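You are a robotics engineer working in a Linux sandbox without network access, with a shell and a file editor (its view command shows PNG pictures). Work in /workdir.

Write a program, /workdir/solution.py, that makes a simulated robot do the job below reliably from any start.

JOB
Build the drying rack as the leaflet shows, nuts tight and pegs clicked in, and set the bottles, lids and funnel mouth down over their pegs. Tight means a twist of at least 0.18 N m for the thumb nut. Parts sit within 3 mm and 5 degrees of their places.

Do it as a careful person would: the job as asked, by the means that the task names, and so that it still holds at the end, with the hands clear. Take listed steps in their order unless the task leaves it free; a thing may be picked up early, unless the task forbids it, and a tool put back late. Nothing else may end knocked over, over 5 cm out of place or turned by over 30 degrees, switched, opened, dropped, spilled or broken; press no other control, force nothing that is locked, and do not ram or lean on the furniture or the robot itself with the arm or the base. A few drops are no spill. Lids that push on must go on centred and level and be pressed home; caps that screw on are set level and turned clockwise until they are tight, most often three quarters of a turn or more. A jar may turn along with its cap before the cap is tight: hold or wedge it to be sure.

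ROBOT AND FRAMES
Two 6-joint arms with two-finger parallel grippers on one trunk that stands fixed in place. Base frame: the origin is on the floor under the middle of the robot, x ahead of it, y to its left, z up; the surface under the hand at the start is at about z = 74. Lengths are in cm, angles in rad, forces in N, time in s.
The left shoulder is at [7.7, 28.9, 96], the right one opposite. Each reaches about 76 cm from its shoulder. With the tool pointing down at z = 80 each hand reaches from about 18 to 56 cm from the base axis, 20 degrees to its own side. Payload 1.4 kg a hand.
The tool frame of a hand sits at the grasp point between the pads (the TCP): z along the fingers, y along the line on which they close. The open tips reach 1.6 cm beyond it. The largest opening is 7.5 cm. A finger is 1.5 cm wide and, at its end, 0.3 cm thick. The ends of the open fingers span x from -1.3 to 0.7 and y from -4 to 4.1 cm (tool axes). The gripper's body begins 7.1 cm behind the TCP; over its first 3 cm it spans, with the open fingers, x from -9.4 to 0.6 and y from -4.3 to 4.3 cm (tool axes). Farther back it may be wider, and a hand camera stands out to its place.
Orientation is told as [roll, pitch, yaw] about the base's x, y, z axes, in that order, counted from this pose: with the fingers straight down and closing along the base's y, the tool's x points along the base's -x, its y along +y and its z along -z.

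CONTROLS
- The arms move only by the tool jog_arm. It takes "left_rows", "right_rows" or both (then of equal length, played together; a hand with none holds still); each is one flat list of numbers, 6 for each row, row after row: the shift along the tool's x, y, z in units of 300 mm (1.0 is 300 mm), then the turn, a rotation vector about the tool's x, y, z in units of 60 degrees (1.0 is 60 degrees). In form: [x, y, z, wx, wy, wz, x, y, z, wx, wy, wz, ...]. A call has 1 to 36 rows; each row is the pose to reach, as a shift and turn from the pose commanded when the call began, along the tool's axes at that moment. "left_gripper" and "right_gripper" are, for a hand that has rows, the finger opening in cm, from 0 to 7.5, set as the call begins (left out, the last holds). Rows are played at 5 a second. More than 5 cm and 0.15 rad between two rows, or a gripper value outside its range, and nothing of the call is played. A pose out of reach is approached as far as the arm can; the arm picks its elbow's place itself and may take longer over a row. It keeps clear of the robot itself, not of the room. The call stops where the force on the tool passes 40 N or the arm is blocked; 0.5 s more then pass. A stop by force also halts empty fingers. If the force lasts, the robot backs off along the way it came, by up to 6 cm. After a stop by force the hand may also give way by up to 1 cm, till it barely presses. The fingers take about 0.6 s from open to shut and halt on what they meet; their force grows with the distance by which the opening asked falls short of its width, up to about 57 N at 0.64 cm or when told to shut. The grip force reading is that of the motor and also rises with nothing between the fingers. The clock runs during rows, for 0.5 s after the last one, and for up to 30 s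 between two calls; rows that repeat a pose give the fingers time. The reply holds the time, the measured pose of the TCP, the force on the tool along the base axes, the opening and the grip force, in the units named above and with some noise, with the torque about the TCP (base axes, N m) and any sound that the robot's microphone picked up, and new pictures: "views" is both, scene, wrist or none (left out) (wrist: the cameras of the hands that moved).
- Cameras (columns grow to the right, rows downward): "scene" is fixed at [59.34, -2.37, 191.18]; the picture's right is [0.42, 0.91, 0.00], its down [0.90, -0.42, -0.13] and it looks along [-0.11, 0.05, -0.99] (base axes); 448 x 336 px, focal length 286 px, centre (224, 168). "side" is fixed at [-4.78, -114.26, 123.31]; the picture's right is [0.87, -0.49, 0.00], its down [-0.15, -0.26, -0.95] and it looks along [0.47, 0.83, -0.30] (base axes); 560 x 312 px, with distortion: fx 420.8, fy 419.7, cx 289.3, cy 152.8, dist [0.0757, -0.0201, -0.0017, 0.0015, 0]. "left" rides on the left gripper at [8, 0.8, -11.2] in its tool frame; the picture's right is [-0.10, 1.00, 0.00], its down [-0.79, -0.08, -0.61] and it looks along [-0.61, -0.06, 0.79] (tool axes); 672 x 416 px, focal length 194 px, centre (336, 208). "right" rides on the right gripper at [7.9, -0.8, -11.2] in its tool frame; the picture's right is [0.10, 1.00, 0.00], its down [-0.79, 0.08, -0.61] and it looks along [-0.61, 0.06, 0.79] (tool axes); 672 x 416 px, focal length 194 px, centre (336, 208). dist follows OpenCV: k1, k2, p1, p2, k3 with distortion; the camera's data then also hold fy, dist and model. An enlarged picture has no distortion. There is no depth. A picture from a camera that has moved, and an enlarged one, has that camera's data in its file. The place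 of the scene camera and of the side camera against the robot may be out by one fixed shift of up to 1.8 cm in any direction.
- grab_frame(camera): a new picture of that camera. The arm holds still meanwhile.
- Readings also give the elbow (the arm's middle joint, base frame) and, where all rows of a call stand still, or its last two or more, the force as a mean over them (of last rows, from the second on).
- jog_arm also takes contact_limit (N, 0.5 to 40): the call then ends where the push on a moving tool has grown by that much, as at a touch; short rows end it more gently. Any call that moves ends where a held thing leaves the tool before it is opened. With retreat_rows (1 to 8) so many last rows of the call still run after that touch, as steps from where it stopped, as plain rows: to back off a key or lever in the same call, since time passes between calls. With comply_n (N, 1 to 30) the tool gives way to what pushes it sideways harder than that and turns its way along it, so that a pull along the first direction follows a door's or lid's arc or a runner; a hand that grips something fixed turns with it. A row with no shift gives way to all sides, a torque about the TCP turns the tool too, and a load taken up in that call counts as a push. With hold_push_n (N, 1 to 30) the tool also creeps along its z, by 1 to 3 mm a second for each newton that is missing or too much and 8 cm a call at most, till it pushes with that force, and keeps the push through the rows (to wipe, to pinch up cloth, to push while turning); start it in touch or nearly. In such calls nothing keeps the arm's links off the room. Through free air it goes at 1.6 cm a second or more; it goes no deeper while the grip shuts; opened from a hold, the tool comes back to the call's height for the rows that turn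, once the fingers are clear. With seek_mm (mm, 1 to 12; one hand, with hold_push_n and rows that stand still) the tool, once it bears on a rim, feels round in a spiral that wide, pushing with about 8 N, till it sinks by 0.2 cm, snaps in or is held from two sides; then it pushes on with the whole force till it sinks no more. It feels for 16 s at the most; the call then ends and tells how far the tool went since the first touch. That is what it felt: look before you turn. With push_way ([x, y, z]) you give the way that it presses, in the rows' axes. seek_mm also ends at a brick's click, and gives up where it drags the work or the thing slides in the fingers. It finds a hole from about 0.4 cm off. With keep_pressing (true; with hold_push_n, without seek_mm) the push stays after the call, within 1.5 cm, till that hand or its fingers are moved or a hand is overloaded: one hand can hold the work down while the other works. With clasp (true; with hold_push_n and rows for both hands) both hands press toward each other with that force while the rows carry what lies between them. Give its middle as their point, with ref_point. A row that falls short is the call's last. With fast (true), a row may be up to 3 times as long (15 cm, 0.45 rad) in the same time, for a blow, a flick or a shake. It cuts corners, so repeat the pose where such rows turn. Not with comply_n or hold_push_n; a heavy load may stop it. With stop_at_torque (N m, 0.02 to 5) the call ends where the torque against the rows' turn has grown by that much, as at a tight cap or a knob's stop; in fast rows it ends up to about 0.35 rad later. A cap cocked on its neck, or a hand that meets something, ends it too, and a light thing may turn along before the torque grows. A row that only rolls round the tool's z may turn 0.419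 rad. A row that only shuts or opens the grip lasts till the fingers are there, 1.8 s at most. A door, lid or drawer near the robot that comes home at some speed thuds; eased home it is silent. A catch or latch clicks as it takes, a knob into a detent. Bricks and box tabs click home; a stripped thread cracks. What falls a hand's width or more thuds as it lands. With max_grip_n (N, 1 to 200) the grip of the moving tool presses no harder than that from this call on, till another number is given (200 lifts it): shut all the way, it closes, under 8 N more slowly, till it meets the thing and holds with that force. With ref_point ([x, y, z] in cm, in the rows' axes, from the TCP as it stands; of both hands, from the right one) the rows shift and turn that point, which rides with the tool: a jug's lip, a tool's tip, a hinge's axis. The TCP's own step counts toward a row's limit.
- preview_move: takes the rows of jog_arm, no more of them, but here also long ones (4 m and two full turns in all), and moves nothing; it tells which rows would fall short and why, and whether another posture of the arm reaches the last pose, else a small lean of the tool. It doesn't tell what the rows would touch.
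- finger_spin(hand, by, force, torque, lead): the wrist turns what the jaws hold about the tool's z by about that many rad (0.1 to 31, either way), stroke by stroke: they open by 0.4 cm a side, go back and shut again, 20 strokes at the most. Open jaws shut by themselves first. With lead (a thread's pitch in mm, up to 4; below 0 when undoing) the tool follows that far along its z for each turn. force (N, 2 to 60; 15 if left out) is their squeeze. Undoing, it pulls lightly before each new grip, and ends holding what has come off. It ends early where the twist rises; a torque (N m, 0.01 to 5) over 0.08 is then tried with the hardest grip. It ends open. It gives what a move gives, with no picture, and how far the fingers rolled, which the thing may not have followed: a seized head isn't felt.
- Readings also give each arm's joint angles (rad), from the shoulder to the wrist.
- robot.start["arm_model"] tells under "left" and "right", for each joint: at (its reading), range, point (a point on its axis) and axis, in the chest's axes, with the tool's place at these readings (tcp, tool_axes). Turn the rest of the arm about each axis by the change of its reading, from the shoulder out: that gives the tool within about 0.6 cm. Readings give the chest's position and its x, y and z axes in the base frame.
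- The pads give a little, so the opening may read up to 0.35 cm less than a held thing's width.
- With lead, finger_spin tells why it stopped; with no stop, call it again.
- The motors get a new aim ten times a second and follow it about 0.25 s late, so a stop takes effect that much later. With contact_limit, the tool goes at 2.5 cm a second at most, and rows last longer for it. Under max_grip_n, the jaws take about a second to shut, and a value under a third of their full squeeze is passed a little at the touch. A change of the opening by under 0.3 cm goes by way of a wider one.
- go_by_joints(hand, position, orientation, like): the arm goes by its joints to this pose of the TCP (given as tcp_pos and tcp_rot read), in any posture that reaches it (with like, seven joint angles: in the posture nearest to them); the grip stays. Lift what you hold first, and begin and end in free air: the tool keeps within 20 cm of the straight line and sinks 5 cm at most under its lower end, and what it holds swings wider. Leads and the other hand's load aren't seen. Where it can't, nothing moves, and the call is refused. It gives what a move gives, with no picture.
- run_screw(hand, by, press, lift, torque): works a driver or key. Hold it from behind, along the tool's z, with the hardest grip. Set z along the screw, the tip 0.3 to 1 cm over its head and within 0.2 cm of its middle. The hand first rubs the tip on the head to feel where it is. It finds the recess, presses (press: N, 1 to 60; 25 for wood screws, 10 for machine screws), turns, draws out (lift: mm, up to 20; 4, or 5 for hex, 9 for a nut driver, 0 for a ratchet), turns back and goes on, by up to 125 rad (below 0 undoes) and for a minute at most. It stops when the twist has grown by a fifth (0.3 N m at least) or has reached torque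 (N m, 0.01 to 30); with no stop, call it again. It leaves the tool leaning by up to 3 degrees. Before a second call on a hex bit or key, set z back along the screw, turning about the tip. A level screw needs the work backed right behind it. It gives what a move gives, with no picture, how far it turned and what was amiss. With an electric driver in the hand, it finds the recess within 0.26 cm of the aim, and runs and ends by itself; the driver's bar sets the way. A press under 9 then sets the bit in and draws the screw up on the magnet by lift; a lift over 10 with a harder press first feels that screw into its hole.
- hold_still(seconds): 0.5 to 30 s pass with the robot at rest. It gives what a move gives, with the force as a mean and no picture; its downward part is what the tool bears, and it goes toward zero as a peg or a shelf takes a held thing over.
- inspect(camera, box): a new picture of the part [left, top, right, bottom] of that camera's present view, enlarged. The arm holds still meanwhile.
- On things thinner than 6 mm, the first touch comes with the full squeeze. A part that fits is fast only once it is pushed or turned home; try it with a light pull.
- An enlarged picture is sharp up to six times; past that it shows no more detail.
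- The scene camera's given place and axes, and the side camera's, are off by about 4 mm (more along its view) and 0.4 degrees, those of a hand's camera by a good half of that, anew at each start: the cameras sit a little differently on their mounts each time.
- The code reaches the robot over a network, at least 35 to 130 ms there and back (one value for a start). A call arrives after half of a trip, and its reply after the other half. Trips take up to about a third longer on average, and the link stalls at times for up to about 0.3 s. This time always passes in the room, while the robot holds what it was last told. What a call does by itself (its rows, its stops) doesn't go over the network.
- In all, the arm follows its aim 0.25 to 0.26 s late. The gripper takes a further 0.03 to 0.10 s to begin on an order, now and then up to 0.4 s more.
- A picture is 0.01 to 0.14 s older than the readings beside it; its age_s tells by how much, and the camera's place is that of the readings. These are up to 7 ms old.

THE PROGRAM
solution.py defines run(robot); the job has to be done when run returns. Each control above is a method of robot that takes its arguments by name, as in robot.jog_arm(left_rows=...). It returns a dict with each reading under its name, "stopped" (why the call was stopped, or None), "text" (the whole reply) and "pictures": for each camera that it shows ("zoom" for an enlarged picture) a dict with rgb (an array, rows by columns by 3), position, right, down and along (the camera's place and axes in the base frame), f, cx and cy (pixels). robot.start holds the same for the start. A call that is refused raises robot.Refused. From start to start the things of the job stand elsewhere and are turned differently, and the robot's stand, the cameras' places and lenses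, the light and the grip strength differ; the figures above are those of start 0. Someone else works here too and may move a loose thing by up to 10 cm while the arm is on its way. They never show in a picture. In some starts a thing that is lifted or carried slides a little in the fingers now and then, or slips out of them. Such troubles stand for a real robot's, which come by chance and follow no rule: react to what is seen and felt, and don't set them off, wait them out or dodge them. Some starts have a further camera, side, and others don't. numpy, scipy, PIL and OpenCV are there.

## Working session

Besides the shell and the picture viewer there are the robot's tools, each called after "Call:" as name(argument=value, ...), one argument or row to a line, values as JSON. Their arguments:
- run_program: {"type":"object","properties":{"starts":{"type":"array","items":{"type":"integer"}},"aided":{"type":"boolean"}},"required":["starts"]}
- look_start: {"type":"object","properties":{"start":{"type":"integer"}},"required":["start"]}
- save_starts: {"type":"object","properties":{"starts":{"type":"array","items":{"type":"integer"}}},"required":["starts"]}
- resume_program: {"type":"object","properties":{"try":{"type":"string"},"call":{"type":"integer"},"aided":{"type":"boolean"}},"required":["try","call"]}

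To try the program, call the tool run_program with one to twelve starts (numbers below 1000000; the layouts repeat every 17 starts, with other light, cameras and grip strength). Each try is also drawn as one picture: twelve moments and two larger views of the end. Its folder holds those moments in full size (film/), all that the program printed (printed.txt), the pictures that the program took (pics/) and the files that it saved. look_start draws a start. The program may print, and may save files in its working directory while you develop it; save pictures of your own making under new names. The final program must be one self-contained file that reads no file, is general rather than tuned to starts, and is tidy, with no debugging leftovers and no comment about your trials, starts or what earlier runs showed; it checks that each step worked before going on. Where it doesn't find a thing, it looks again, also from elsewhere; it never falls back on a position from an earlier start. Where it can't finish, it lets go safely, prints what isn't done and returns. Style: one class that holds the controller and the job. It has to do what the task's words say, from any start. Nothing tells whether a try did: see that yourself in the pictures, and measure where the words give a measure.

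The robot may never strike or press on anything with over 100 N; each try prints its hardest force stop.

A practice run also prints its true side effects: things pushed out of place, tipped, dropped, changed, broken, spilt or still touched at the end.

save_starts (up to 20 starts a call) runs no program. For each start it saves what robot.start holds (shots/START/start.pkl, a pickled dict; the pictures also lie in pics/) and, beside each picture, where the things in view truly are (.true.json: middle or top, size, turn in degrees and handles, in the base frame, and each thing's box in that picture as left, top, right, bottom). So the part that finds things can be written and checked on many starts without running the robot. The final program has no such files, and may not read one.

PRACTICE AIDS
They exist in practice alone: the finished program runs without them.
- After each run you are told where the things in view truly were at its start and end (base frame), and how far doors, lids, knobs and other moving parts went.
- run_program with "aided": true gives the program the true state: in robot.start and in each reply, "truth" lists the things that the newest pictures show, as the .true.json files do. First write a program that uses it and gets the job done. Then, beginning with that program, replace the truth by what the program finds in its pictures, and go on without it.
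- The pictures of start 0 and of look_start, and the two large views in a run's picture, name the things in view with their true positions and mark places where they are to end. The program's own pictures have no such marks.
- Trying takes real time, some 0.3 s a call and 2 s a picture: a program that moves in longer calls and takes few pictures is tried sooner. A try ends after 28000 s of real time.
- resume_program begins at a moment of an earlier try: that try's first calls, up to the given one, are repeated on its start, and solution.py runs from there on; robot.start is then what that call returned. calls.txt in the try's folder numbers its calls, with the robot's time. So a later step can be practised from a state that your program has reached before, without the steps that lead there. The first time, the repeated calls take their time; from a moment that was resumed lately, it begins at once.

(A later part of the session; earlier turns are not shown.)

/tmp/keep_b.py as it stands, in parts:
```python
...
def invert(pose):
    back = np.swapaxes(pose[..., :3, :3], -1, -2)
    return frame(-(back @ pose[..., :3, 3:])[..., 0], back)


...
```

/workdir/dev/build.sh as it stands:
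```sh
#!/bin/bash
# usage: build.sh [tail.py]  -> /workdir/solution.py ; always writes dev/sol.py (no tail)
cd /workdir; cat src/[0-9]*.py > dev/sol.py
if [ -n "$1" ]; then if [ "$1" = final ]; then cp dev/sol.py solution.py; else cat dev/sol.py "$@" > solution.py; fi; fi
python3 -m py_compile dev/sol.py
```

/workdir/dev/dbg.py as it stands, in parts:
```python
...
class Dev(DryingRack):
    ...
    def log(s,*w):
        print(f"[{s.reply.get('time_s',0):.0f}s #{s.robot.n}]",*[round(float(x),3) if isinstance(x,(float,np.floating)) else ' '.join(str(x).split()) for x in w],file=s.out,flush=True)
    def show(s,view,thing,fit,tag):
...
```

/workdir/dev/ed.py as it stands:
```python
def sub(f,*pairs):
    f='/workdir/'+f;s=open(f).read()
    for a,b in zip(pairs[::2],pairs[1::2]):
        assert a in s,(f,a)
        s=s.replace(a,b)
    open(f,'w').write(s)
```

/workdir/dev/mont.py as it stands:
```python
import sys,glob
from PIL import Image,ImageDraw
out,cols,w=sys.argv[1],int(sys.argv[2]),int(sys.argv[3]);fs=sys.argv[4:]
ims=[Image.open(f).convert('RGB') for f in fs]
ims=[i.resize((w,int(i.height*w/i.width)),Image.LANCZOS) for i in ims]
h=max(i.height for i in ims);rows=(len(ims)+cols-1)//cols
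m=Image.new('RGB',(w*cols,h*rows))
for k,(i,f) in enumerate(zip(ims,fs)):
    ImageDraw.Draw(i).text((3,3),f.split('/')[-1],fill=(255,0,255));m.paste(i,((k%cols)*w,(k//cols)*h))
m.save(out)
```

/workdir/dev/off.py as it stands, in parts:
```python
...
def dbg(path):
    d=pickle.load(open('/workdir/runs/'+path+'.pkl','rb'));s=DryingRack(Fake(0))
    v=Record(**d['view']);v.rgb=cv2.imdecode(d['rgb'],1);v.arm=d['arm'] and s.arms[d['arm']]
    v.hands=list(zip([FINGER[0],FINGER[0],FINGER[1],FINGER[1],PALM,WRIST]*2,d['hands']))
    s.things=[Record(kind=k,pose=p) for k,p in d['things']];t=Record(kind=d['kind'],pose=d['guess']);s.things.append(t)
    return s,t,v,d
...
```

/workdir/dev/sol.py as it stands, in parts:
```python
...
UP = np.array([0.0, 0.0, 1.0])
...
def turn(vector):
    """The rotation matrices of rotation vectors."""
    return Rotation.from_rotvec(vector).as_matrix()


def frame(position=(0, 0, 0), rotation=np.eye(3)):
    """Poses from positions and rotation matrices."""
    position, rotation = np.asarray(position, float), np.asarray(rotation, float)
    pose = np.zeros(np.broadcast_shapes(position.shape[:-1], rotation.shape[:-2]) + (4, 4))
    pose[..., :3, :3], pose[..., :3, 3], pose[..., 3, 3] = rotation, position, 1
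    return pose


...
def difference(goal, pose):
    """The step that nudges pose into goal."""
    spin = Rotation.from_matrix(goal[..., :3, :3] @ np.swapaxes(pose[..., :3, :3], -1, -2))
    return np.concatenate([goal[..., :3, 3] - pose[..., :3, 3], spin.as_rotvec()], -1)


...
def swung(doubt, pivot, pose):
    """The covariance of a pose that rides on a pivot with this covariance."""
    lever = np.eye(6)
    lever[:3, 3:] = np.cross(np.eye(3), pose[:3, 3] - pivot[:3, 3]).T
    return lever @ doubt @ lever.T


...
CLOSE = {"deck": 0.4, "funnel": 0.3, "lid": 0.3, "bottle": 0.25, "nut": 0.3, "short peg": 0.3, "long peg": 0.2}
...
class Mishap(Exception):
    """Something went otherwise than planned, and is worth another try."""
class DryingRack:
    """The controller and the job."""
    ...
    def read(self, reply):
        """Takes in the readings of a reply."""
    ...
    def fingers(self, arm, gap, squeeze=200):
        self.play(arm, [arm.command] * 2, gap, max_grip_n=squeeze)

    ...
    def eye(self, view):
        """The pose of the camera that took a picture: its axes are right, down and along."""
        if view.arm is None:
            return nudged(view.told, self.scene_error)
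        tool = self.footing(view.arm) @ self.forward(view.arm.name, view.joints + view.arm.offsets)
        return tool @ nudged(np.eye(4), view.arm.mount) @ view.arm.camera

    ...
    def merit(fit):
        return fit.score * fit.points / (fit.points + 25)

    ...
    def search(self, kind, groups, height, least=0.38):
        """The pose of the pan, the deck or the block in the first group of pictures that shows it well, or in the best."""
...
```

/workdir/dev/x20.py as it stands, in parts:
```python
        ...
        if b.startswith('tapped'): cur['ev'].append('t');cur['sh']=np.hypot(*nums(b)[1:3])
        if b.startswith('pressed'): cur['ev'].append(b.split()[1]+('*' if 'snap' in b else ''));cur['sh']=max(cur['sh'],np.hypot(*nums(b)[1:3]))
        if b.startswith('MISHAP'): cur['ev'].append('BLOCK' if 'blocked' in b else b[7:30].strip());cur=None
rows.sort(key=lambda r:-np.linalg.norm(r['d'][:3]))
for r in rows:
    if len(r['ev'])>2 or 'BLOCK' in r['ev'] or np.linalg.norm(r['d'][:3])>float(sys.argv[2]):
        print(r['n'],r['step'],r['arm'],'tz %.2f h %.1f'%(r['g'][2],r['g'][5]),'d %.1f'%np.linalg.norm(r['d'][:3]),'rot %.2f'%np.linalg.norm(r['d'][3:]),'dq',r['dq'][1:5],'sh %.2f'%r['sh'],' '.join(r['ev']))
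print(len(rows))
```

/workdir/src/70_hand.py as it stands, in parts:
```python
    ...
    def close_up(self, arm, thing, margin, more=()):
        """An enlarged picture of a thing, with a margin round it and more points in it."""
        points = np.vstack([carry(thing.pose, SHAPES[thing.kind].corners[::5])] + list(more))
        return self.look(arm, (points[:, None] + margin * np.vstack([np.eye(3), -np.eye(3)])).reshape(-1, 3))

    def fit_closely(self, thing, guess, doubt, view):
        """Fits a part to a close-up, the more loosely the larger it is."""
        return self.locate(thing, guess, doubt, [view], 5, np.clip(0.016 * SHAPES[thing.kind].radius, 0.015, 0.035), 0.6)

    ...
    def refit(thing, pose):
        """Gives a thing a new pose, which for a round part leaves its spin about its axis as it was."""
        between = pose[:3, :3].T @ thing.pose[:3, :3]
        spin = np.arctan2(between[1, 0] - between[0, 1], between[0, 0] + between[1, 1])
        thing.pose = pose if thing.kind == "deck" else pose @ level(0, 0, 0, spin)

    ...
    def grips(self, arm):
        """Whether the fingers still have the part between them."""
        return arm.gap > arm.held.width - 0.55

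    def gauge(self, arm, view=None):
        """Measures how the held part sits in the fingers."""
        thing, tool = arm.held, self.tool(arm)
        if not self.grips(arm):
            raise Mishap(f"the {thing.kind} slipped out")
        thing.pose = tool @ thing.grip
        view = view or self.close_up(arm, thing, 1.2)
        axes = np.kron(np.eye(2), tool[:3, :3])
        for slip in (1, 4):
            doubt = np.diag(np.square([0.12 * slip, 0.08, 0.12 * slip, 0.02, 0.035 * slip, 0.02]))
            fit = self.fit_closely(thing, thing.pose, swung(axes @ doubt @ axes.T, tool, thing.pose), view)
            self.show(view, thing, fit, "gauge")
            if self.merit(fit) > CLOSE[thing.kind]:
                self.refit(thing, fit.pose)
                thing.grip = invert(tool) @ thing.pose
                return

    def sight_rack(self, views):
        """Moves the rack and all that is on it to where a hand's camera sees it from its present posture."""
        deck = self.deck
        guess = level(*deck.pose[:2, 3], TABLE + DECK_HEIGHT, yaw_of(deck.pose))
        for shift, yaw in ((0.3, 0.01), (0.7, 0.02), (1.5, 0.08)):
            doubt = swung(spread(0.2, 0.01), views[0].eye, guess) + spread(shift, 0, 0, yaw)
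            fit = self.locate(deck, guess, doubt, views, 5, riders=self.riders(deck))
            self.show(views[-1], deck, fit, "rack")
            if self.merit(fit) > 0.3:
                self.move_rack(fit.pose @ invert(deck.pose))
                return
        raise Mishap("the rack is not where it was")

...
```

```bash
cd /workdir; cat > dev/x24.py <<'E'
import re,glob,sys,numpy as np
np.set_printoptions(precision=2,suppress=True,linewidth=200)
def nums(l): return np.array([float(x) for x in re.findall(r'-?\d+\.\d*(?:e-?\d+)?|-?\d+',l)])
from collections import Counter
C=Counter()
for f in sorted(glob.glob('/workdir/runs/%s_*/out.txt'%sys.argv[1])):
    step='';ev=[];n=f.split('start')[1].split('/')[0]
    def flush():
        if ev:
            key=' '.join(e[0] for e in ev);C[key if len(ev)<8 else 'long']+=1
            if len(ev)>int(sys.argv[2]) or 'M' in key: print(n,step[5:12],' '.join(e[0]+e[1] for e in ev)[:int(sys.argv[3])])
    for l in open(f):
        b=l.split('] ',1)[1] if '] ' in l else l
        if b.startswith('STEP'): flush();step=b.strip();ev=[]
        if 'peg' not in step: continue
        if b.startswith('tapped'): x=nums(b);ev.append(('t','(%.2f %.2f %.2f)'%tuple(x[1:4])))
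        if b.startswith('pressed'): x=nums(b);ev.append(('%d'%x[0]+'*'*('snap' in b),'(%.2f %.2f %.2f)'%tuple(x[2:5])))
        if b.startswith('MISHAP'): ev.append(('M',b[6:50].strip()))
        if b.startswith('STOP'): ev.append(('B',''))
        if b.startswith('sits'): ev.append(('s',b[5:].strip()))
    flush()
print(C)
E
python3 dev/x24.py 046 4 330
```

```text
39 5 long  t(-0.01 0.01 0.47) 7(-0.03 -0.00 0.30) 10(-0.02 0.01 0.21) 13(-0.06 -0.03 0.09) 13*(-0.08 -0.03 -0.29)
39 6 long  t(-0.28 -0.08 0.63) 7(-0.22 -0.04 0.34) 10(-0.30 -0.09 0.12) 13(-0.68 -0.36 -0.50) 13(-0.68 -0.36 -0.55) 16(-0.70 -0.39 -0.67) 16(-0.69 -0.35 -0.69) 16*(-0.52 -0.24 -0.96)
39 9 short t(-0.37 -0.13 1.00) 7(-0.30 -0.18 0.98) 10(-0.29 -0.21 0.88) 13(-0.31 -0.24 0.82) t(-0.10 -0.02 0.74) 7(-0.11 -0.04 0.49) 10(-0.11 -0.04 0.33) 13*(-0.16 -0.07 -0.08)
40 5 long  t(-0.01 0.12 0.69) 7(-0.07 0.10 0.37) 10(0.09 0.22 0.07) 13(0.31 0.41 -0.22) B 13(0.79 0.65 -0.12) B 16(0.83 0.70 -0.34) B 16(0.83 0.73 -0.36) B 16*(0.50 0.51 -0.79)
40 7 short t(-0.32 0.20 0.39) 7(-0.45 0.18 0.22) 10(-0.53 0.21 0.07) 13(-0.68 0.23 -0.19) 13(-0.67 0.23 -0.20) 16(-0.70 0.26 -0.32) 16(-0.68 0.20 -0.31) 16(-0.74 0.19 -0.34) 20(-0.77 0.19 -0.44) 24(-0.85 0.18 -0.62) sshort peg [-0.01 -0.01 0.33] [-2.47 -3.3 ] 13(-0.46 0.03 -0.21) 16(-0.47 0.04 -0.37) 16*(-0.16 -0.04 -0.76)
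41 5 long  t(-0.15 0.16 0.70) 7(-0.13 0.09 0.44) 10(-0.13 0.03 0.23) 13(-0.12 -0.02 0.02) 13*(-0.10 -0.04 -0.34)
41 6 long  t(-0.18 0.10 0.68) 7(-0.18 0.06 0.48) 10(-0.17 0.01 0.29) 13(-0.18 -0.05 0.10) 13*(-0.18 -0.05 -0.30)
41 8 short t(-0.09 -0.08 0.75) 7(-0.07 -0.06 0.48) 10(-0.13 -0.11 0.34) 13(-0.26 -0.30 -0.04) 13*(-0.28 -0.27 -0.29)
41 9 short t(-0.00 -0.01 0.75) 7(-0.00 0.02 0.59) 10(0.03 0.09 0.41) 13(0.01 0.16 0.30) 13(0.02 0.15 0.27) 16(0.04 0.19 0.18) 16(0.06 0.20 0.15) 16(0.09 0.20 0.15) 20(0.12 0.18 0.04) 24(0.14 0.21 0.02) Mthe short peg is not where it was put
41 9 short Mthe rack is not where it was
41 9 short Mthe rack is not where it was Mthe deck was not found Mthe deck was not found Mthe deck was not found Mthe deck was not found Mthe deck was not found
44 4 long  t(-0.12 0.05 0.77) 7(0.05 0.17 0.65) 10(0.20 0.30 0.44) B 13(1.14 1.02 0.88) t(-0.16 -0.18 -0.15) 7(0.09 0.01 -0.84) 10(-0.07 -0.10 -2.16) 13(0.03 -0.06 -2.36) 13(0.03 -0.03 -2.36) 16(0.03 -0.03 -2.36) 16(-0.01 -0.06 -2.38) 16(0.01 -0.06 -2.37) 20(0.00 -0.07 -2.37) 24(0.06 -0.09 -2.36) Mthe long peg is not where it was put
44 6 long  Mthe long peg is not where it was
44 6 long  Mthe long peg is not where it was
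44 6 long  Mno long peg is within reach
44 6 long  Mno long peg is within reach
44 6 long  Mno long peg is within reach
44 6 long  Mno long peg is within reach
44 6 long  Mno long peg is within reach
44 6 long  Mno long peg is within reach
54 6 long  t(-0.13 -0.12 0.68) 7(-0.16 -0.13 0.40) 10(-0.07 -0.11 0.09) 13(0.20 0.06 -0.21) B 13(0.45 0.22 0.06) B 16(0.42 0.30 0.06) B 16(0.50 0.26 -0.06) B 16*(0.10 0.02 -0.26)
54 9 short t(-0.20 -0.13 0.70) 7(-0.19 -0.12 0.45) 10(-0.22 -0.14 0.22) 13(-0.25 -0.18 -0.11) 13(-0.24 -0.18 -0.12) 16(-0.29 -0.21 -0.19) 16(-0.22 -0.16 -0.20) 16(-0.25 -0.18 -0.22) 20(-0.23 -0.17 -0.25) 24(-0.22 -0.15 -0.24) sshort peg [ 0.03 -0.02 0.14] [-1.16 1.98]
55 5 long  t(-0.11 0.08 0.48) 7(-0.04 0.12 0.44) 10(-0.07 0.14 0.24) 13(-0.06 0.09 0.10) 13(-0.06 0.10 -0.00) 16*(-0.14 0.08 -0.28)
55 6 long  t(-0.07 0.12 0.97) 7(-0.08 0.15 0.93) 10(-0.17 0.22 0.81) 13(-0.22 0.27 0.73) t(0.11 0.09 0.96) 7(0.08 0.06 0.91) 10(-0.05 0.12 0.82) 13(-0.07 0.14 0.76) t(-0.32 0.08 1.03) 7(-0.32 0.08 0.96) 10(-0.28 0.09 0.83) 13(-0.33 0.14 0.74) t(0.12 -0.02 0.79) 7(0.10 -0.01 0.48) 10(0.07 -0.02 0.30) 13(0.06 0.01 0.16) 13(0.03 0.06 0.13) 16
55 7 short t(-0.14 0.05 0.38) 7(-0.14 0.04 0.32) 10(-0.15 0.04 0.22) 13(-0.19 0.04 0.08) 13*(-0.18 0.06 -0.23)
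55 8 short t(-0.10 -0.07 0.65) 7(-0.07 -0.05 0.53) 10(-0.12 -0.04 0.28) 13(-0.11 -0.07 0.10) 13(-0.13 -0.05 0.10) 16*(-0.14 -0.07 -0.26)
55 9 short t(-0.29 0.08 1.00) 7(-0.24 0.09 0.96) 10(-0.29 0.18 0.87) 13(-0.16 0.19 0.84) t(-0.16 -0.10 0.88) 7(-0.15 -0.07 0.68) 10(-0.20 -0.08 0.39) 13(-0.23 -0.01 -0.04) 13*(-0.18 0.02 -0.20)
Counter({'t 7 10 13*': 33, 'long': 10, 'M': 9, 't 7 10 13 13*': 5, 't 7 10*': 3, 't 7 10 13 13 16*': 2, 'M M M M M M': 1})
```

```bash
cd /workdir; F='True \[\| False \[\|still there\|~\|trim\|again\|SAVED'; show(){ awk "/STEP $2 /{f=1} f&&/STEP $(($2+1)) /{exit} f" runs/046_start$1/out.txt | grep -v "$F" | grep "$3" | head -$4 | cut -c1-$5; }; show 44 4 'move\|travel\|miss\|tapped\|pressed\|STOP\|gauge' 18 250; echo; show 40 5 'move\|pressed\|STOP' 9 330; echo; show 54 9 'move\|sits\|MISHAP\|STOP\|shut\|END\|pressed 24' 30 200; echo;  show 41 9 'move\|sits\|MISHAP\|STOP\|shut\|check\|flip' 22 170
```

```text
[218s #130] move long peg right 0.6 final [ 70.12 -16.86 74.21] [[ 0.71 0. -0.71] [-0.32 0. 4.36]]
[218s #130] travel left 1 2.0 [ 66. -14. 20. 72. -0. -0.]
[225s #131] travel right 1 2.0 [ 12. 63. -40. 18. 1. 2.]
[231s #133] (17) examine long peg score 0.33 101 moved [ -0.11 -0.01 -0.28 -0.12 0.6 -11.54]
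[235s #136] (18) examine long peg score 0.4 95 moved [ 0.05 0.01 -0.01 0.04 -0.04 -11.52]
[243s #142] (19) gauge long peg score 0.38 74 moved [-0.2 0.03 0.07 0.59 0.29 -0.06]
[243s #142] move long peg right 0.1 final [ 70.15 -16.63 77.49] [[ 0.71 -0. -0.7 ] [-0.11 0.01 4.35]]
[243s #142] travel right 9 2.0 [ 39. 60. -36. 18. 0. 2.]
[253s #146] (20) gauge long peg score 0.51 75 moved [ 0.05 -0. -0. 0.21 -0.66 -0.02]
[253s #146] (21) rack deck score 0.59 373 moved [-0.19 -0.06 -0.11 -0.22 0.54 0.26]
[253s #146] miss 3.0 [-0.05 0.13 0.11 -0.01 0.89 0.3 ]
[255s #149] (22) gauge long peg score 0.46 74 moved [-0.03 -0.03 -0. -0.52 0.6 -0.05]
[255s #149] (23) rack deck score 0.59 334 moved [ 0.02 -0.03 -0.02 0.1 0.09 -0.01]
[255s #149] miss 1.5 [ 0.1 0.18 0.27 0.99 -0.59 -0.08]
[265s #151] tapped 0.08 [-0.12 0.05 0.77 -0.08 0.2 0.39]
[266s #152] pressed 7 0 [ 0.05 0.17 0.65 0.18 -0.17 0.36] [ 0.06 -0.02 -0. ] [-1.8 -1. 6.1] 
[268s #153] pressed 10 0 [ 0.2 0.3 0.44 0.56 -0.52 0.28] [ 0.03 -0.11 -0. ] [-2.9 -0.8 9.1] 
[269s #154] STOP stopped in row 3 (right hand): the arm was blocked; the commanded pose is now the measured one | ['stops so far: 1', 'stopped in row 3 (right hand): the arm was blocked; the commanded pose is now the measured one']

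[254s #155] move long peg right 0.6 final [ 49.26 -40.65 74.12] [[ 0.71 0. -0.71] [-0.32 0. 4.36]]
[261s #157] (23) examine long peg score 0.44 102 moved [ 0.06 0.15 -0.1 1.1 0.39 -1.16]
[264s #160] (24) examine long peg score 0.47 102 moved [ 0.05 -0.05 0.06 -0.05 -0.09 -1.16]
[272s #166] (25) gauge long peg score 0.43 74 moved [-0.09 0.09 -0.08 0.88 0.13 -0.05]
[272s #166] move long peg right 0.1 final [ 49.34 -40.54 77.53] [[ 0.71 -0.01 -0.71] [-0.23 0.04 4.37]]
[281s #170] (26) gauge long peg score 0.46 73 moved [ 0.03 -0.01 -0. -0.09 -0.4 0. ]
[281s #170] (27) rack deck score 0.54 616 moved [-0.03 -0.13 0.01 0.08 -0.51 -0.09]
[283s #173] (28) gauge long peg score 0.47 71 moved [-0.03 -0.02 -0.01 -0.55 0.8 -0.05]
[283s #173] (29) rack deck score 0.53 533 moved [-0.01 0.02 -0.04 0.08 0.24 0.03]

[488s #276] move short peg right 2.9 final [ 65.17 -10.68 74.74] [[ 0.61 0. -0.79] [-0.63 0. 2.8 ]]
[495s #278] (54) examine short peg score 0.59 85 moved [ -0.14 0.02 -0.09 -0. 0.39 -17.99]
[498s #281] (55) examine short peg score 0.42 91 moved [ 0.01 -0.02 0.02 0.01 -0.07 -17.99]
[505s #286] shut 1.79 1.9
[506s #287] shut 1.73 1.9
[509s #289] (56) gauge short peg score 0.34 58 moved [ 0.12 -0.02 0.2 -0.21 0.26 -0.11]
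[509s #289] (57) gauge short peg score 0.34 59 moved [ 0.21 0.01 0.13 -0.8 1.69 -0.13]
[509s #289] move short peg right 3.2 final [ 64.71 -10.73 77.92] [[ 0.6 -0.01 -0.8 ] [-0.73 -0.01 2.63]]
[518s #293] (58) gauge short peg score 0.41 59 moved [ 0.16 0.05 0.2 0.17 -0.44 -0.08]
[518s #293] (59) gauge short peg score 0.42 57 moved [ 0.34 0.21 0.02 -2.43 2.42 -0.09]
[518s #293] (60) rack deck score 0.51 741 moved [ 0.13 0.03 0. 0.02 0.01 -0. ]
[520s #296] (61) gauge short peg score 0.46 59 moved [ 0.17 0.06 0.21 0.53 -0.73 -0.03]
[520s #296] (62) rack deck score 0.56 581 moved [-0.01 0.03 0.02 0.11 0.05 0.02]
[541s #307] pressed 24 0 [-0.22 -0.15 -0.24 -1.27 1.63 0.06] [0.6 0.6 0. ] [-5. -4.7 19.8] 
[548s #313] (63) rack deck score 0.61 580 moved [ 0.1 0.02 0.08 -0.05 -0.3 -0.15]
[548s #313] (64) check short peg score 0.71 72 moved [ 0.07 0. 0.21 -1.21 1.67 -0.08]
[548s #313] sits short peg [ 0.03 -0.02 0.14] [-1.16 1.98]
[553s #315] (65) examine short peg score 0.73 73 moved [-0.04 0.03 -0.08 -0.18 0.29 -0.03]
[556s #318] (66) examine short peg score 0.62 75 moved [ 0.03 -0.04 -0.01 -0.14 -0.14 -0.29]
[560s #322] (67) examine short peg score 0.63 75 moved [-0.03 0.03 0.02 0.16 0.04 -0.19]
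[568s #329] (68) examine short peg score 0.61 72 moved [-0.01 -0.01 -0.01 0.01 0.09 0.12]
[573s #332] shut 0.8 0.84
[574s #333] shut 0.8 0.84
[650s #403] END

[439s #266] move short peg left 2.4 final [56.33 0.89 74.07] [[ 0.5 0. -0.87] [-0.48 0. 4.03]]
[451s #269] (51) examine short peg score 0.55 84 moved [ 0.07 -0.01 0.04 0.22 0.25 14.96]
[454s #272] (52) examine short peg score 0.48 88 moved [-0. -0.04 -0.02 -0.03 0.04 14.96]
[461s #279] (53) examine short peg score 0.52 88 moved [ 0.01 0.07 -0.01 0.1 -0.04 14.96]
[466s #281] shut 0.65 0.84
[466s #282] shut 0.65 0.84
[469s #284] (54) gauge short peg score 0.25 65 moved [-0.01 -0.02 -0.06 -0.17 0.8 0.17]
[469s #284] (55) gauge short peg score 0.31 62 moved [ 0.19 -0.09 -0.06 -0.44 1.49 0.07]
[469s #284] move short peg left 0.1 final [56.55 0.99 77.45] [[ 0.5 -0. -0.86] [-0.44 -0. 3.9 ]]
[477s #288] (56) gauge short peg score 0.31 64 moved [-0.02 -0. -0.07 0.52 1.15 0.21]
[477s #288] (57) gauge short peg score 0.36 63 moved [-0.14 0.13 0.11 4.71 5.01 0.45]
[477s #288] (58) rack deck score 0.56 590 moved [ 0.06 -0.07 -0.04 -0.05 0.5 0.31]
[480s #291] (59) gauge short peg score 0.3 62 moved [ 0.02 -0.04 0.04 -0.17 0.45 0.14]
[480s #291] (60) gauge short peg score 0.31 62 moved [ 0.01 -0.04 0.03 0.61 1.14 0.18]
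[480s #291] (61) rack deck score 0.57 472 moved [ 0. -0.03 -0.03 -0.2 0.31 -0.14]
[502s #307] (62) rack deck score 0.58 469 moved [0.06 0.03 0.09 0.23 0.08 0.52]
[502s #307] (63) check short peg score 0.16 72 moved [ 0.17 0.05 -0.11 0.91 0.07 0.25]
[502s #307] MISHAP the short peg is not where it was put
[571s #379] move short peg right 2.5 final [40.04 -5.08 76.32] [[ 0. 0. -1. ] [ 0.2 0. 4.1]]
[584s #381] (64) examine short peg score 0.74 76 moved [-0.06 0.16 0.02 2.89 0.97 -0.33]
[587s #384] (65) examine short peg score 0.73 74 moved [-0.02 -0.01 -0.01 0.25 1.16 -0.75]
[592s #387] shut 0.74 0.84
```

```bash
cd /workdir; d=runs/046_start41/dbg; python3 dev/mont.py /tmp/m.jpg 3 440 $d/053.jpg $d/055.jpg $d/060.jpg $d/063.jpg $d/065.jpg $d/066.jpg; awk "/STEP 9 /{f=1} f" runs/046_start41/out.txt | grep -v 'True \[\| False \[\|still there\|~\|trim\|again\|SAVED' | sed -n '38,62p' | cut -c1-170
```

```text
[537s #347] travel left 1 2.0 [ 66. -14. 20. 72. 0. 0.]
[554s #362] unsteady [-0.16 -0.01 0.05]
[567s #378] travel right 1 2.0 [-66. -14. 20. 72. 0. 0.]
[571s #379] STEP 9 short peg
[571s #379] move short peg right 2.5 final [40.04 -5.08 76.32] [[ 0. 0. -1. ] [ 0.2 0. 4.1]]
[571s #379] travel right 1 2.0 [ 29. 49. -20. 63. 7. 39.]
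[584s #381] (64) examine short peg score 0.74 76 moved [-0.06 0.16 0.02 2.89 0.97 -0.33]
[587s #384] (65) examine short peg score 0.73 74 moved [-0.02 -0.01 -0.01 0.25 1.16 -0.75]
[589s #386] at grasp [-0.05 -0.04 0.05]
[592s #387] shut 0.74 0.84
[592s #388] shut 0.65 0.84
[595s #390] (66) gauge short peg score 0.77 52 moved [ 0.13 -0.02 -0.03 -0.25 -0.52 -0.07]
[595s #390] move short peg right 0.0 final [40.12 -4.97 79.24] [[-0.01 0. -1. ] [ 0.16 0.03 4.05]]
[595s #390] travel right 3 2.0 [ 37. 48. -23. 64. -0. 1.]
[602s #394] (67) gauge short peg score 0.75 52 moved [-0.01 -0.01 0.04 -0.09 0.03 -0.1 ]
[602s #394] (68) rack deck score 0.15 567 moved [-0.63 -0.47 0.02 -0.55 -0.86 0.14]
[602s #394] (69) rack deck score 0.14 571 moved [-0.64 -0.48 0.03 -0.55 -0.99 0.1 ]
[602s #394] (70) rack deck score 0.18 630 moved [-1.2 0.39 -0.15 -1.74 0. -3.08]
[602s #394] MISHAP the rack is not where it was
[606s #395] travel right 3 2.0 [ 28. 49. -20. 63. 11. 37.]
[611s #397] (71) gauge short peg score 0.77 52 moved [-0.01 0. 0.02 0.06 -0.01 -0.07]
[615s #399] set down [ 0.12 0.55 2.38 1.54 -0.44 -0.25]
[621s #403] travel right 1 2.0 [-66. -14. 20. 72. 0. 0.]
[653s #441] travel left 1 2.0 [ 66. -14. 20. 72. 0. 0.]
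[673s #456] unsteady [-0.09 -0.14 -0.04]
```

View /tmp/m.jpg

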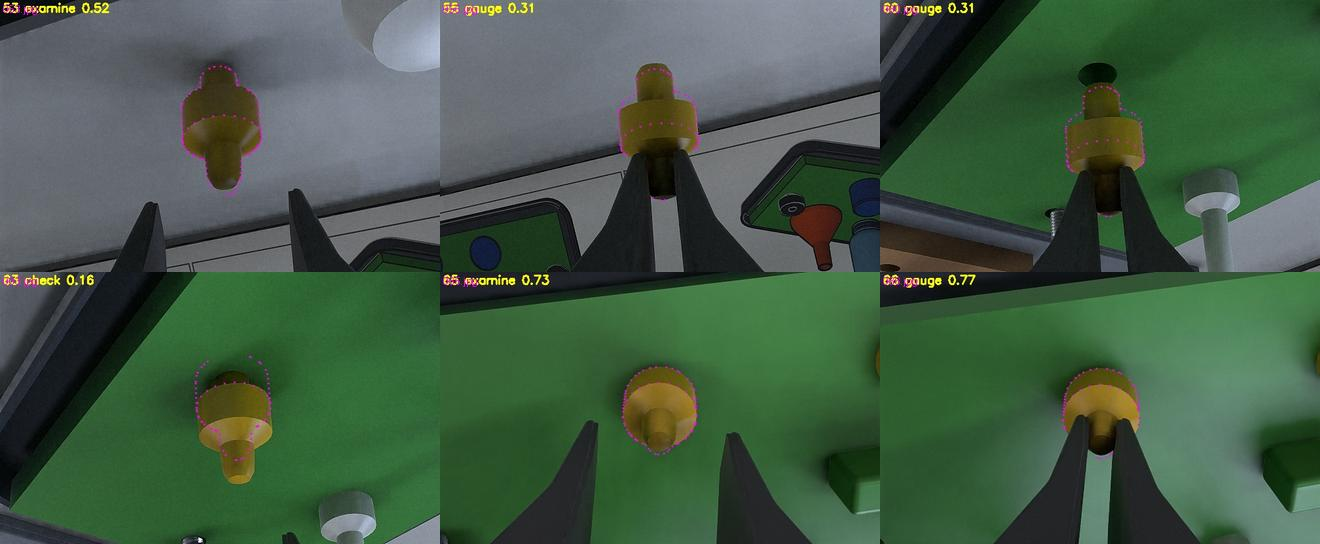

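```bash
cd /workdir; sed -i 's/"'"'"'pressed'"'"'): cur/&/' dev/x20.py; python3 - <<'E'
s=open('/workdir/dev/x20.py').read()
s=s.replace("np.hypot(*nums(b)[1:3]))\n        if b.startswith('MISHAP')","np.hypot(*nums(b)[2:4]))\n        if b.startswith('STOP'): cur['ev'].append('BLOCK')\n        if b.startswith('MISHAP')")
s=s.replace("if len(r['ev'])>2 or 'BLOCK'","if 'BLOCK'").replace("' '.join(r['ev']))","np.degrees(r['q'][1:4]).round(),' '.join(r['ev'])[:40])")
open('/workdir/dev/x20.py','w').write(s)
E
dev/py x20.py 046 8.8; cat src/40_vision.py | sed -n '/def locate/,/^    def [a-z_]*(self/p' | head -70; grep -n "def swung" -A8 src/15_helpers.py;  grep -n "def spread" -A6 src/15_helpers.py
```

```text
54 8 s r tz -0.49 h 3.6 d 12.1 rot 0.30 dq [ 0.1   0.07  0.13 -0.  ] sh 0.22 [ 46.   4. -21.] t 7 10*
40 4 l r tz -0.65 h 4.2 d 12.1 rot 0.28 dq [0.11 0.07 0.1  0.01] sh 0.21 [ 63. -40.  19.] t 7 10 13*
44 5 l r tz -0.50 h 3.9 d 12.0 rot 0.30 dq [0.1  0.07 0.13 0.01] sh 0.28 [ 44.   4. -20.] t 7 10*
44 4 l r tz -0.70 h 4.3 d 11.9 rot 0.28 dq [ 0.11  0.07  0.1  -0.  ] sh 0.24 [ 60. -36.  18.] t 7 10 BLOCK 13 t 7 10 13 13 16 16 16 20
54 6 l r tz -0.56 h 4.0 d 11.8 rot 0.30 dq [ 0.1   0.07  0.12 -0.  ] sh 0.56 [ 45.  -1. -11.] t 7 10 13 BLOCK 13 BLOCK 16 BLOCK 16 BLO
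54 5 l r tz -0.71 h 4.3 d 11.6 rot 0.28 dq [ 0.11  0.07  0.1  -0.  ] sh 0.20 [ 60. -36.  20.] t 7 10 13*
42 9 s l tz -0.49 h 3.8 d 10.8 rot 0.29 dq [0.09 0.06 0.13 0.  ] sh 0.25 [ 38.  19. -26.] t 7 10*
40 5 l r tz -0.71 h 4.4 d 10.6 rot 0.26 dq [0.1  0.07 0.09 0.01] sh 1.11 [ 56. -29.  21.] t 7 10 13 BLOCK 13 BLOCK 16 BLOCK 16 BLO
44 4 l l tz -0.56 h 4.3 d 10.5 rot 0.28 dq [0.09 0.06 0.12 0.  ] sh 0.14 [ 36.  16. -17.] t 7 10 13*
42 4 l r tz -0.79 h 4.5 d 10.4 rot 0.25 dq [0.11 0.07 0.08 0.  ] sh 0.16 [ 60. -42.  32.] t 7 10 13*
42 5 l r tz -0.79 h 4.4 d 9.7 rot 0.24 dq [0.1  0.06 0.08 0.  ] sh 0.25 [ 50. -23.  24.] t 7 10 13*
35 6 l r tz -0.49 h 3.9 d 9.6 rot 0.28 dq [0.08 0.06 0.14 0.  ] sh 0.17 [ 24.  43. -40.] t 7 10 13*
40 6 l r tz -0.79 h 4.3 d 9.2 rot 0.23 dq [0.1  0.06 0.07 0.01] sh 0.20 [ 53. -27.  29.] t 7 10 13*
42 8 s r tz -0.77 h 3.7 d 9.0 rot 0.24 dq [ 0.09  0.06  0.09 -0.  ] sh 0.17 [38.  2.  9.] t 7 10 13*
54 9 s r tz -0.80 h 2.6 d 9.0 rot 0.23 dq [0.09 0.06 0.08 0.  ] sh 0.36 [ 46. -10.  17.] t 7 10 13 13 16 16 16 20 24
41 3 l r tz -0.86 h 4.4 d 8.9 rot 0.22 dq [0.1  0.06 0.07 0.  ] sh 0.22 [ 55. -35.  37.] t 7 10 13*
35 3 l r tz -0.87 h 4.3 d 8.9 rot 0.22 dq [ 0.1   0.06  0.06 -0.  ] sh 0.33 [ 57. -38.  39.] t 7 10 13*
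53
    def locate(self, thing, guess, doubt, views, rounds=4, slack=0.025, lenient=0.0, riders=()):
        """Fits a thing's pose, with what rides on it, to pictures. Doubt is the covariance of the guess, as a step of nudged.

        Gives the pose, what the pictures alone tell of it (an inverse covariance), the share of the
        outline that lies on fitting edges, and the number of outline points in sight.
        """
        pose, prior, search = guess, invert(doubt), doubt
        members = [(thing, np.eye(4))] + [(rider, invert(thing.pose) @ rider.pose) for rider in riders]
        for count in range(rounds):
            probes = list(filter(None, (self.probe(member, pose @ place, pose, view, search, slack, lenient)
                                        for view in views for member, place in members)))
            if not probes:
                return Record(pose=guess, told=np.zeros((6, 6)), score=0.0, points=0)
            slopes, scores, places = (np.vstack([getattr(probe, name) for probe in probes])
                                      for name in ("slopes", "scores", "places"))
            rows, gone = np.arange(len(scores)), difference(pose, guess)
            step = np.zeros(6)
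            if count < rounds - 1:
                smooth = np.pad(cv2.GaussianBlur(scores, (9, 1), 1.3) * 3.2, ((0, 0), (1, 1)))
                few = rows[::1 + len(rows) // 200]
                for narrowing in (1.0, 0.3):
                    steps = step + narrowing * DICE @ np.linalg.cholesky(search).T
                    columns = np.clip(steps @ slopes[few].T + 15.5, 0, 30).astype(int)
                    merit = smooth.take(few * 31 + columns).mean(1)
                    step = steps[np.argmax(merit - 0.012 * (((gone + steps) @ prior) * (gone + steps)).sum(1))]
            for width in (2.0, 1.3, 0.9, 0.9):
                misses = places - (slopes @ step)[:, None]
                likely = scores * np.exp(-0.5 * (misses / width) ** 2)
                best = likely.argmax(1)
                weights = likely[rows, best]
                told = slopes.T @ (slopes * weights[:, None])
                step = step + np.linalg.solve(told + prior, slopes.T @ (weights * misses[rows, best]) - prior @ (gone + step))
            pose = nudged(pose, step)
            search = invert(told / 150 + invert(search) * 1.5)
        return Record(pose=pose, told=told, score=weights.mean(), points=len(rows), probes=probes, misses=misses[rows, best],
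                      weights=weights)

62:def swung(doubt, pivot, pose):
63-    """The covariance of a pose that rides on a pivot with this covariance."""
64-    lever = np.eye(6)
65-    lever[:3, 3:] = np.cross(np.eye(3), pose[:3, 3] - pivot[:3, 3]).T
66-    return lever @ doubt @ lever.T
67-
68-
69-def disc(radius):
70-    """A round patch of the grid's cells."""
57:def spread(shift, spin, rise=None, yaw=None):
58-    """The covariance of a pose from its deviations: sideways, tilting, and up and about the vertical."""
59-    return np.diag(np.square([shift, shift, shift if rise is None else rise, spin, spin, spin if yaw is None else yaw]))
60-
61-
62-def swung(doubt, pivot, pose):
63-    """The covariance of a pose that rides on a pivot with this covariance."""
```

```bash
cd /workdir; sed -n '/def eye/,/def project/p' src/40_vision.py | head -60; grep -n "mount" src/*.py | cut -c1-170
```

```text
    def eye(self, view):
        """The pose of the camera that took a picture: its axes are right, down and along."""
        if view.arm is None:
            return nudged(view.told, self.scene_error)
        tool = self.footing(view.arm) @ self.forward(view.arm.name, view.joints + view.arm.offsets)
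        return tool @ nudged(np.eye(4), view.arm.mount) @ view.arm.camera

    def keep(self, picture, arm=None):
        """A picture, with what is needed to tell later from where it was taken."""
        axes = Rotation.from_matrix(np.c_[picture["right"], picture["down"], picture["along"]]).as_matrix()
        view = Record(arm=arm, told=frame(picture["position"], axes), focal=picture["f"], rgb=picture["rgb"],
                      centre=np.array([picture["cx"], picture["cy"]]), size=np.array(picture["rgb"].shape[1::-1]))
        if arm is not None:
            view.joints = self.true_joints(arm, arm.joints) - arm.offsets
        view.eye = self.eye(view)
        view.hands = [piece for other in self.arms.values() if arm is None or arm is other
                      for piece in self.hand_pieces(invert(view.eye) @ self.tool(other), other.gap)]
        return view

    def look(self, arm=None, points=None, box=None):
        """A new picture from a hand's camera or the scene camera, enlarged round the points or to a box."""
        name = "scene" if arm is None else arm.name
        lens = self.lenses[name]
        if points is not None:
            if arm is not None:
                lens.joints = self.true_joints(arm, arm.joints) - arm.offsets
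            lens.eye = self.eye(lens)
            pixels = np.clip(self.project(lens, points)[0], 0, lens.size)
            half = lens.size / 2 * np.clip((np.ptp(pixels, axis=0) / lens.size).max(), 0.2, 1)
            middle = np.clip((pixels.min(0) + pixels.max(0)) / 2, half, lens.size - half)
            box = np.r_[middle - half, middle + half].round() if half[0] < 0.45 * lens.size[0] else None
        for _ in range(4):
            if box is None:
                view = self.keep(self.read(self.robot.grab_frame(camera=name))["pictures"][name], arm)
            else:
                view = self.keep(self.read(self.robot.inspect(camera=name, box=[int(edge) for edge in box]))["pictures"]["zoom"], arm)
            if arm is None:
                break
            before, arm.lens_place = arm.lens_place, carry(invert(self.forward(name, arm.joints)), view.told[:3, 3])
            if np.linalg.norm(arm.lens_place - before) < 0.17:
                break
            self.log("unsteady", arm.lens_place - before)
            self.read(self.robot.hold_still(seconds=0.6))
        return view

    @staticmethod
    def project(view, points):
src/20_init.py:14:        self.arms = {name: Record(name=name, joints=np.zeros(6), offsets=np.zeros(6), base=np.zeros(6), mount=np.zeros(6), play=0.0,
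src/40_vision.py:8:        return tool @ nudged(np.eye(4), view.arm.mount) @ view.arm.camera
src/45_calib.py:38:        """Finds how a hand's camera sits on its mount, from pictures that show the open fingers."""
src/45_calib.py:62:        """Fits the joints' offsets, the cameras' mounts and the landmarks' poses to the sightings."""
src/45_calib.py:74:                arm.offsets, arm.base, arm.mount = block
src/45_calib.py:86:        known = np.concatenate([self.scene_error] + [np.r_[arm.offsets, arm.base, arm.mount] for arm in arms]
src/80_job.py:22:    def mount_deck(self):
src/80_job.py:204:            thing = self.mount_deck()
```

```bash
cd /workdir; cat > /tmp/e4.py <<'E'
import sys;sys.path.insert(0,'dev')
from ed import sub
s=open('src/70_hand.py').read()
i=s.index('    def gauge(');j=s.index('    def sight_rack(')
s=s[:i]+'''    def fit_held(self, thing, tool, view):
        """Fits a held part to a close-up: near its last place in the fingers, unless it fits clearly better slid or pivoted."""
        axes, pinch, fits = np.kron(np.eye(2), tool[:3, :3]), tool @ frame(0.8 * UP), []
        for slip, pivot in ((1, 0), (4, 0), (2, 0.2), (2, -0.2), (2, 0.4), (2, -0.4)):
            guess = pinch @ frame(rotation=turn([0, pivot, 0])) @ invert(pinch) @ thing.pose
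            doubt = np.diag(np.square([0.12 * slip, 0.08, 0.12 * slip, 0.02, 0.035 * slip, 0.02]))
            fits.append(self.fit_closely(thing, guess, swung(axes @ doubt @ axes.T, pinch, guess), view))
        self.log("held", np.array([self.merit(fit) for fit in fits]))
        best = max(fits, key=self.merit)
        return best if self.merit(best) > 1.2 * self.merit(fits[0]) else fits[0]

    def gauge(self, arm, view=None):
        """Measures how the held part sits in the fingers."""
        thing, tool = arm.held, self.tool(arm)
        if not self.grips(arm):
            raise Mishap(f"the {thing.kind} slipped out")
        thing.pose = tool @ thing.grip
        view = view or self.close_up(arm, thing, 1.4)
        fit = self.fit_held(thing, tool, view)
        self.show(view, thing, fit, "gauge")
        if self.merit(fit) > CLOSE[thing.kind]:
            self.refit(thing, fit.pose)
            thing.grip = invert(tool) @ thing.pose

'''+s[j:]
open('src/70_hand.py','w').write(s)
E
python3 /tmp/e4.py; dev/build.sh; cat > dev/x25.py <<'E'
from off import *
import glob,sys,re
L=[];DryingRack.log=lambda s,*a:L.append(a[1])
n=0;T=0;R={}
for run in sorted(glob.glob('/workdir/runs/'+sys.argv[1])):
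    last=None
    for l in open(run+'/out.txt'):
        m=re.search(r'\((\d+)\) gauge',l)
        if not m: continue
        if last==l.split(']')[0]: continue
        last=l.split(']')[0];n+=1
        if n%int(sys.argv[2]) and float(l.split('score ')[1].split()[0])>.4: continue
        p=run[14:]+'/dbg/%03d'%int(m[1]);s,t,v,d=dbg(p)
        tool=v.eye@invert(v.arm.camera);t0=time.time();f=s.fit_held(t,tool,v);T+=time.time()-t0
        M=L[-1];R.setdefault(t.kind,[]).append(M.max()/M[0])
        if M.max()>1.15*M[0] or M[0]<CLOSE[t.kind]: print(p,t.kind,M,difference(invert(tool)@f.pose,invert(tool)@t.pose)*[1,1,1,57,57,57])
print(T/sum(map(len,R.values())),{k:(len(r),np.percentile(r,[50,90,100])) for k,r in R.items()})
E
dev/py x25.py '046_*' 6 | cut -c1-200
```

```text
046_start41/dbg/054 short peg [0.18 0.23 0.39 0.18 0.4  0.17] [ 0.11 -0.03 -0.13  0.21 16.29 -0.25]
046_start41/dbg/056 short peg [0.21 0.29 0.45 0.22 0.45 0.15] [ 0.17 -0.01 -0.26  0.18 15.87 -0.08]
046_start41/dbg/059 short peg [0.22 0.46 0.46 0.21 0.47 0.18] [ 0.16 -0.01 -0.23  0.13 15.99 -0.01]
046_start41/dbg/082 short peg [0.3  0.51 0.08 0.51 0.05 0.5 ] [ -0.7   -0.04  -0.05   0.48 -15.27   0.03]
046_start42/dbg/048 short peg [0.23 0.43 0.43 0.24 0.04 0.19] [ 0.02 -0.06 -0.18  0.17  9.86  0.17]
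046_start44/dbg/012 long peg [0.12 0.35 0.35 0.08 0.22 0.1 ] [ 0.29 -0.01  0.33  0.08  1.22 -0.06]
046_start44/dbg/035 long peg [0.14 0.14 0.19 0.07 0.18 0.06] [-0.16 -0.04 -0.22 -0.47  7.96 -0.78]
046_start54/dbg/033 long peg [0.2  0.43 0.41 0.43 0.36 0.29] [-0.37 -0.06 -0.04  0.    0.1   0.05]
046_start54/dbg/056 short peg [0.26 0.23 0.23 0.19 0.14 0.18] [-0.25 -0.05 -0.05 -0.06 -0.39  0.08]
046_start55/dbg/062 short peg [0.16 0.39 0.39 0.38 0.39 0.06] [ 0.35 -0.32 -0.15  1.7  11.92 -3.91]
0.44228387365535815 {'long peg': (27, array([1.01, 1.21, 2.88])), 'short peg': (16, array([1.01, 2.19, 2.43])), 'deck': (6, array([1., 1., 1.]))}
```

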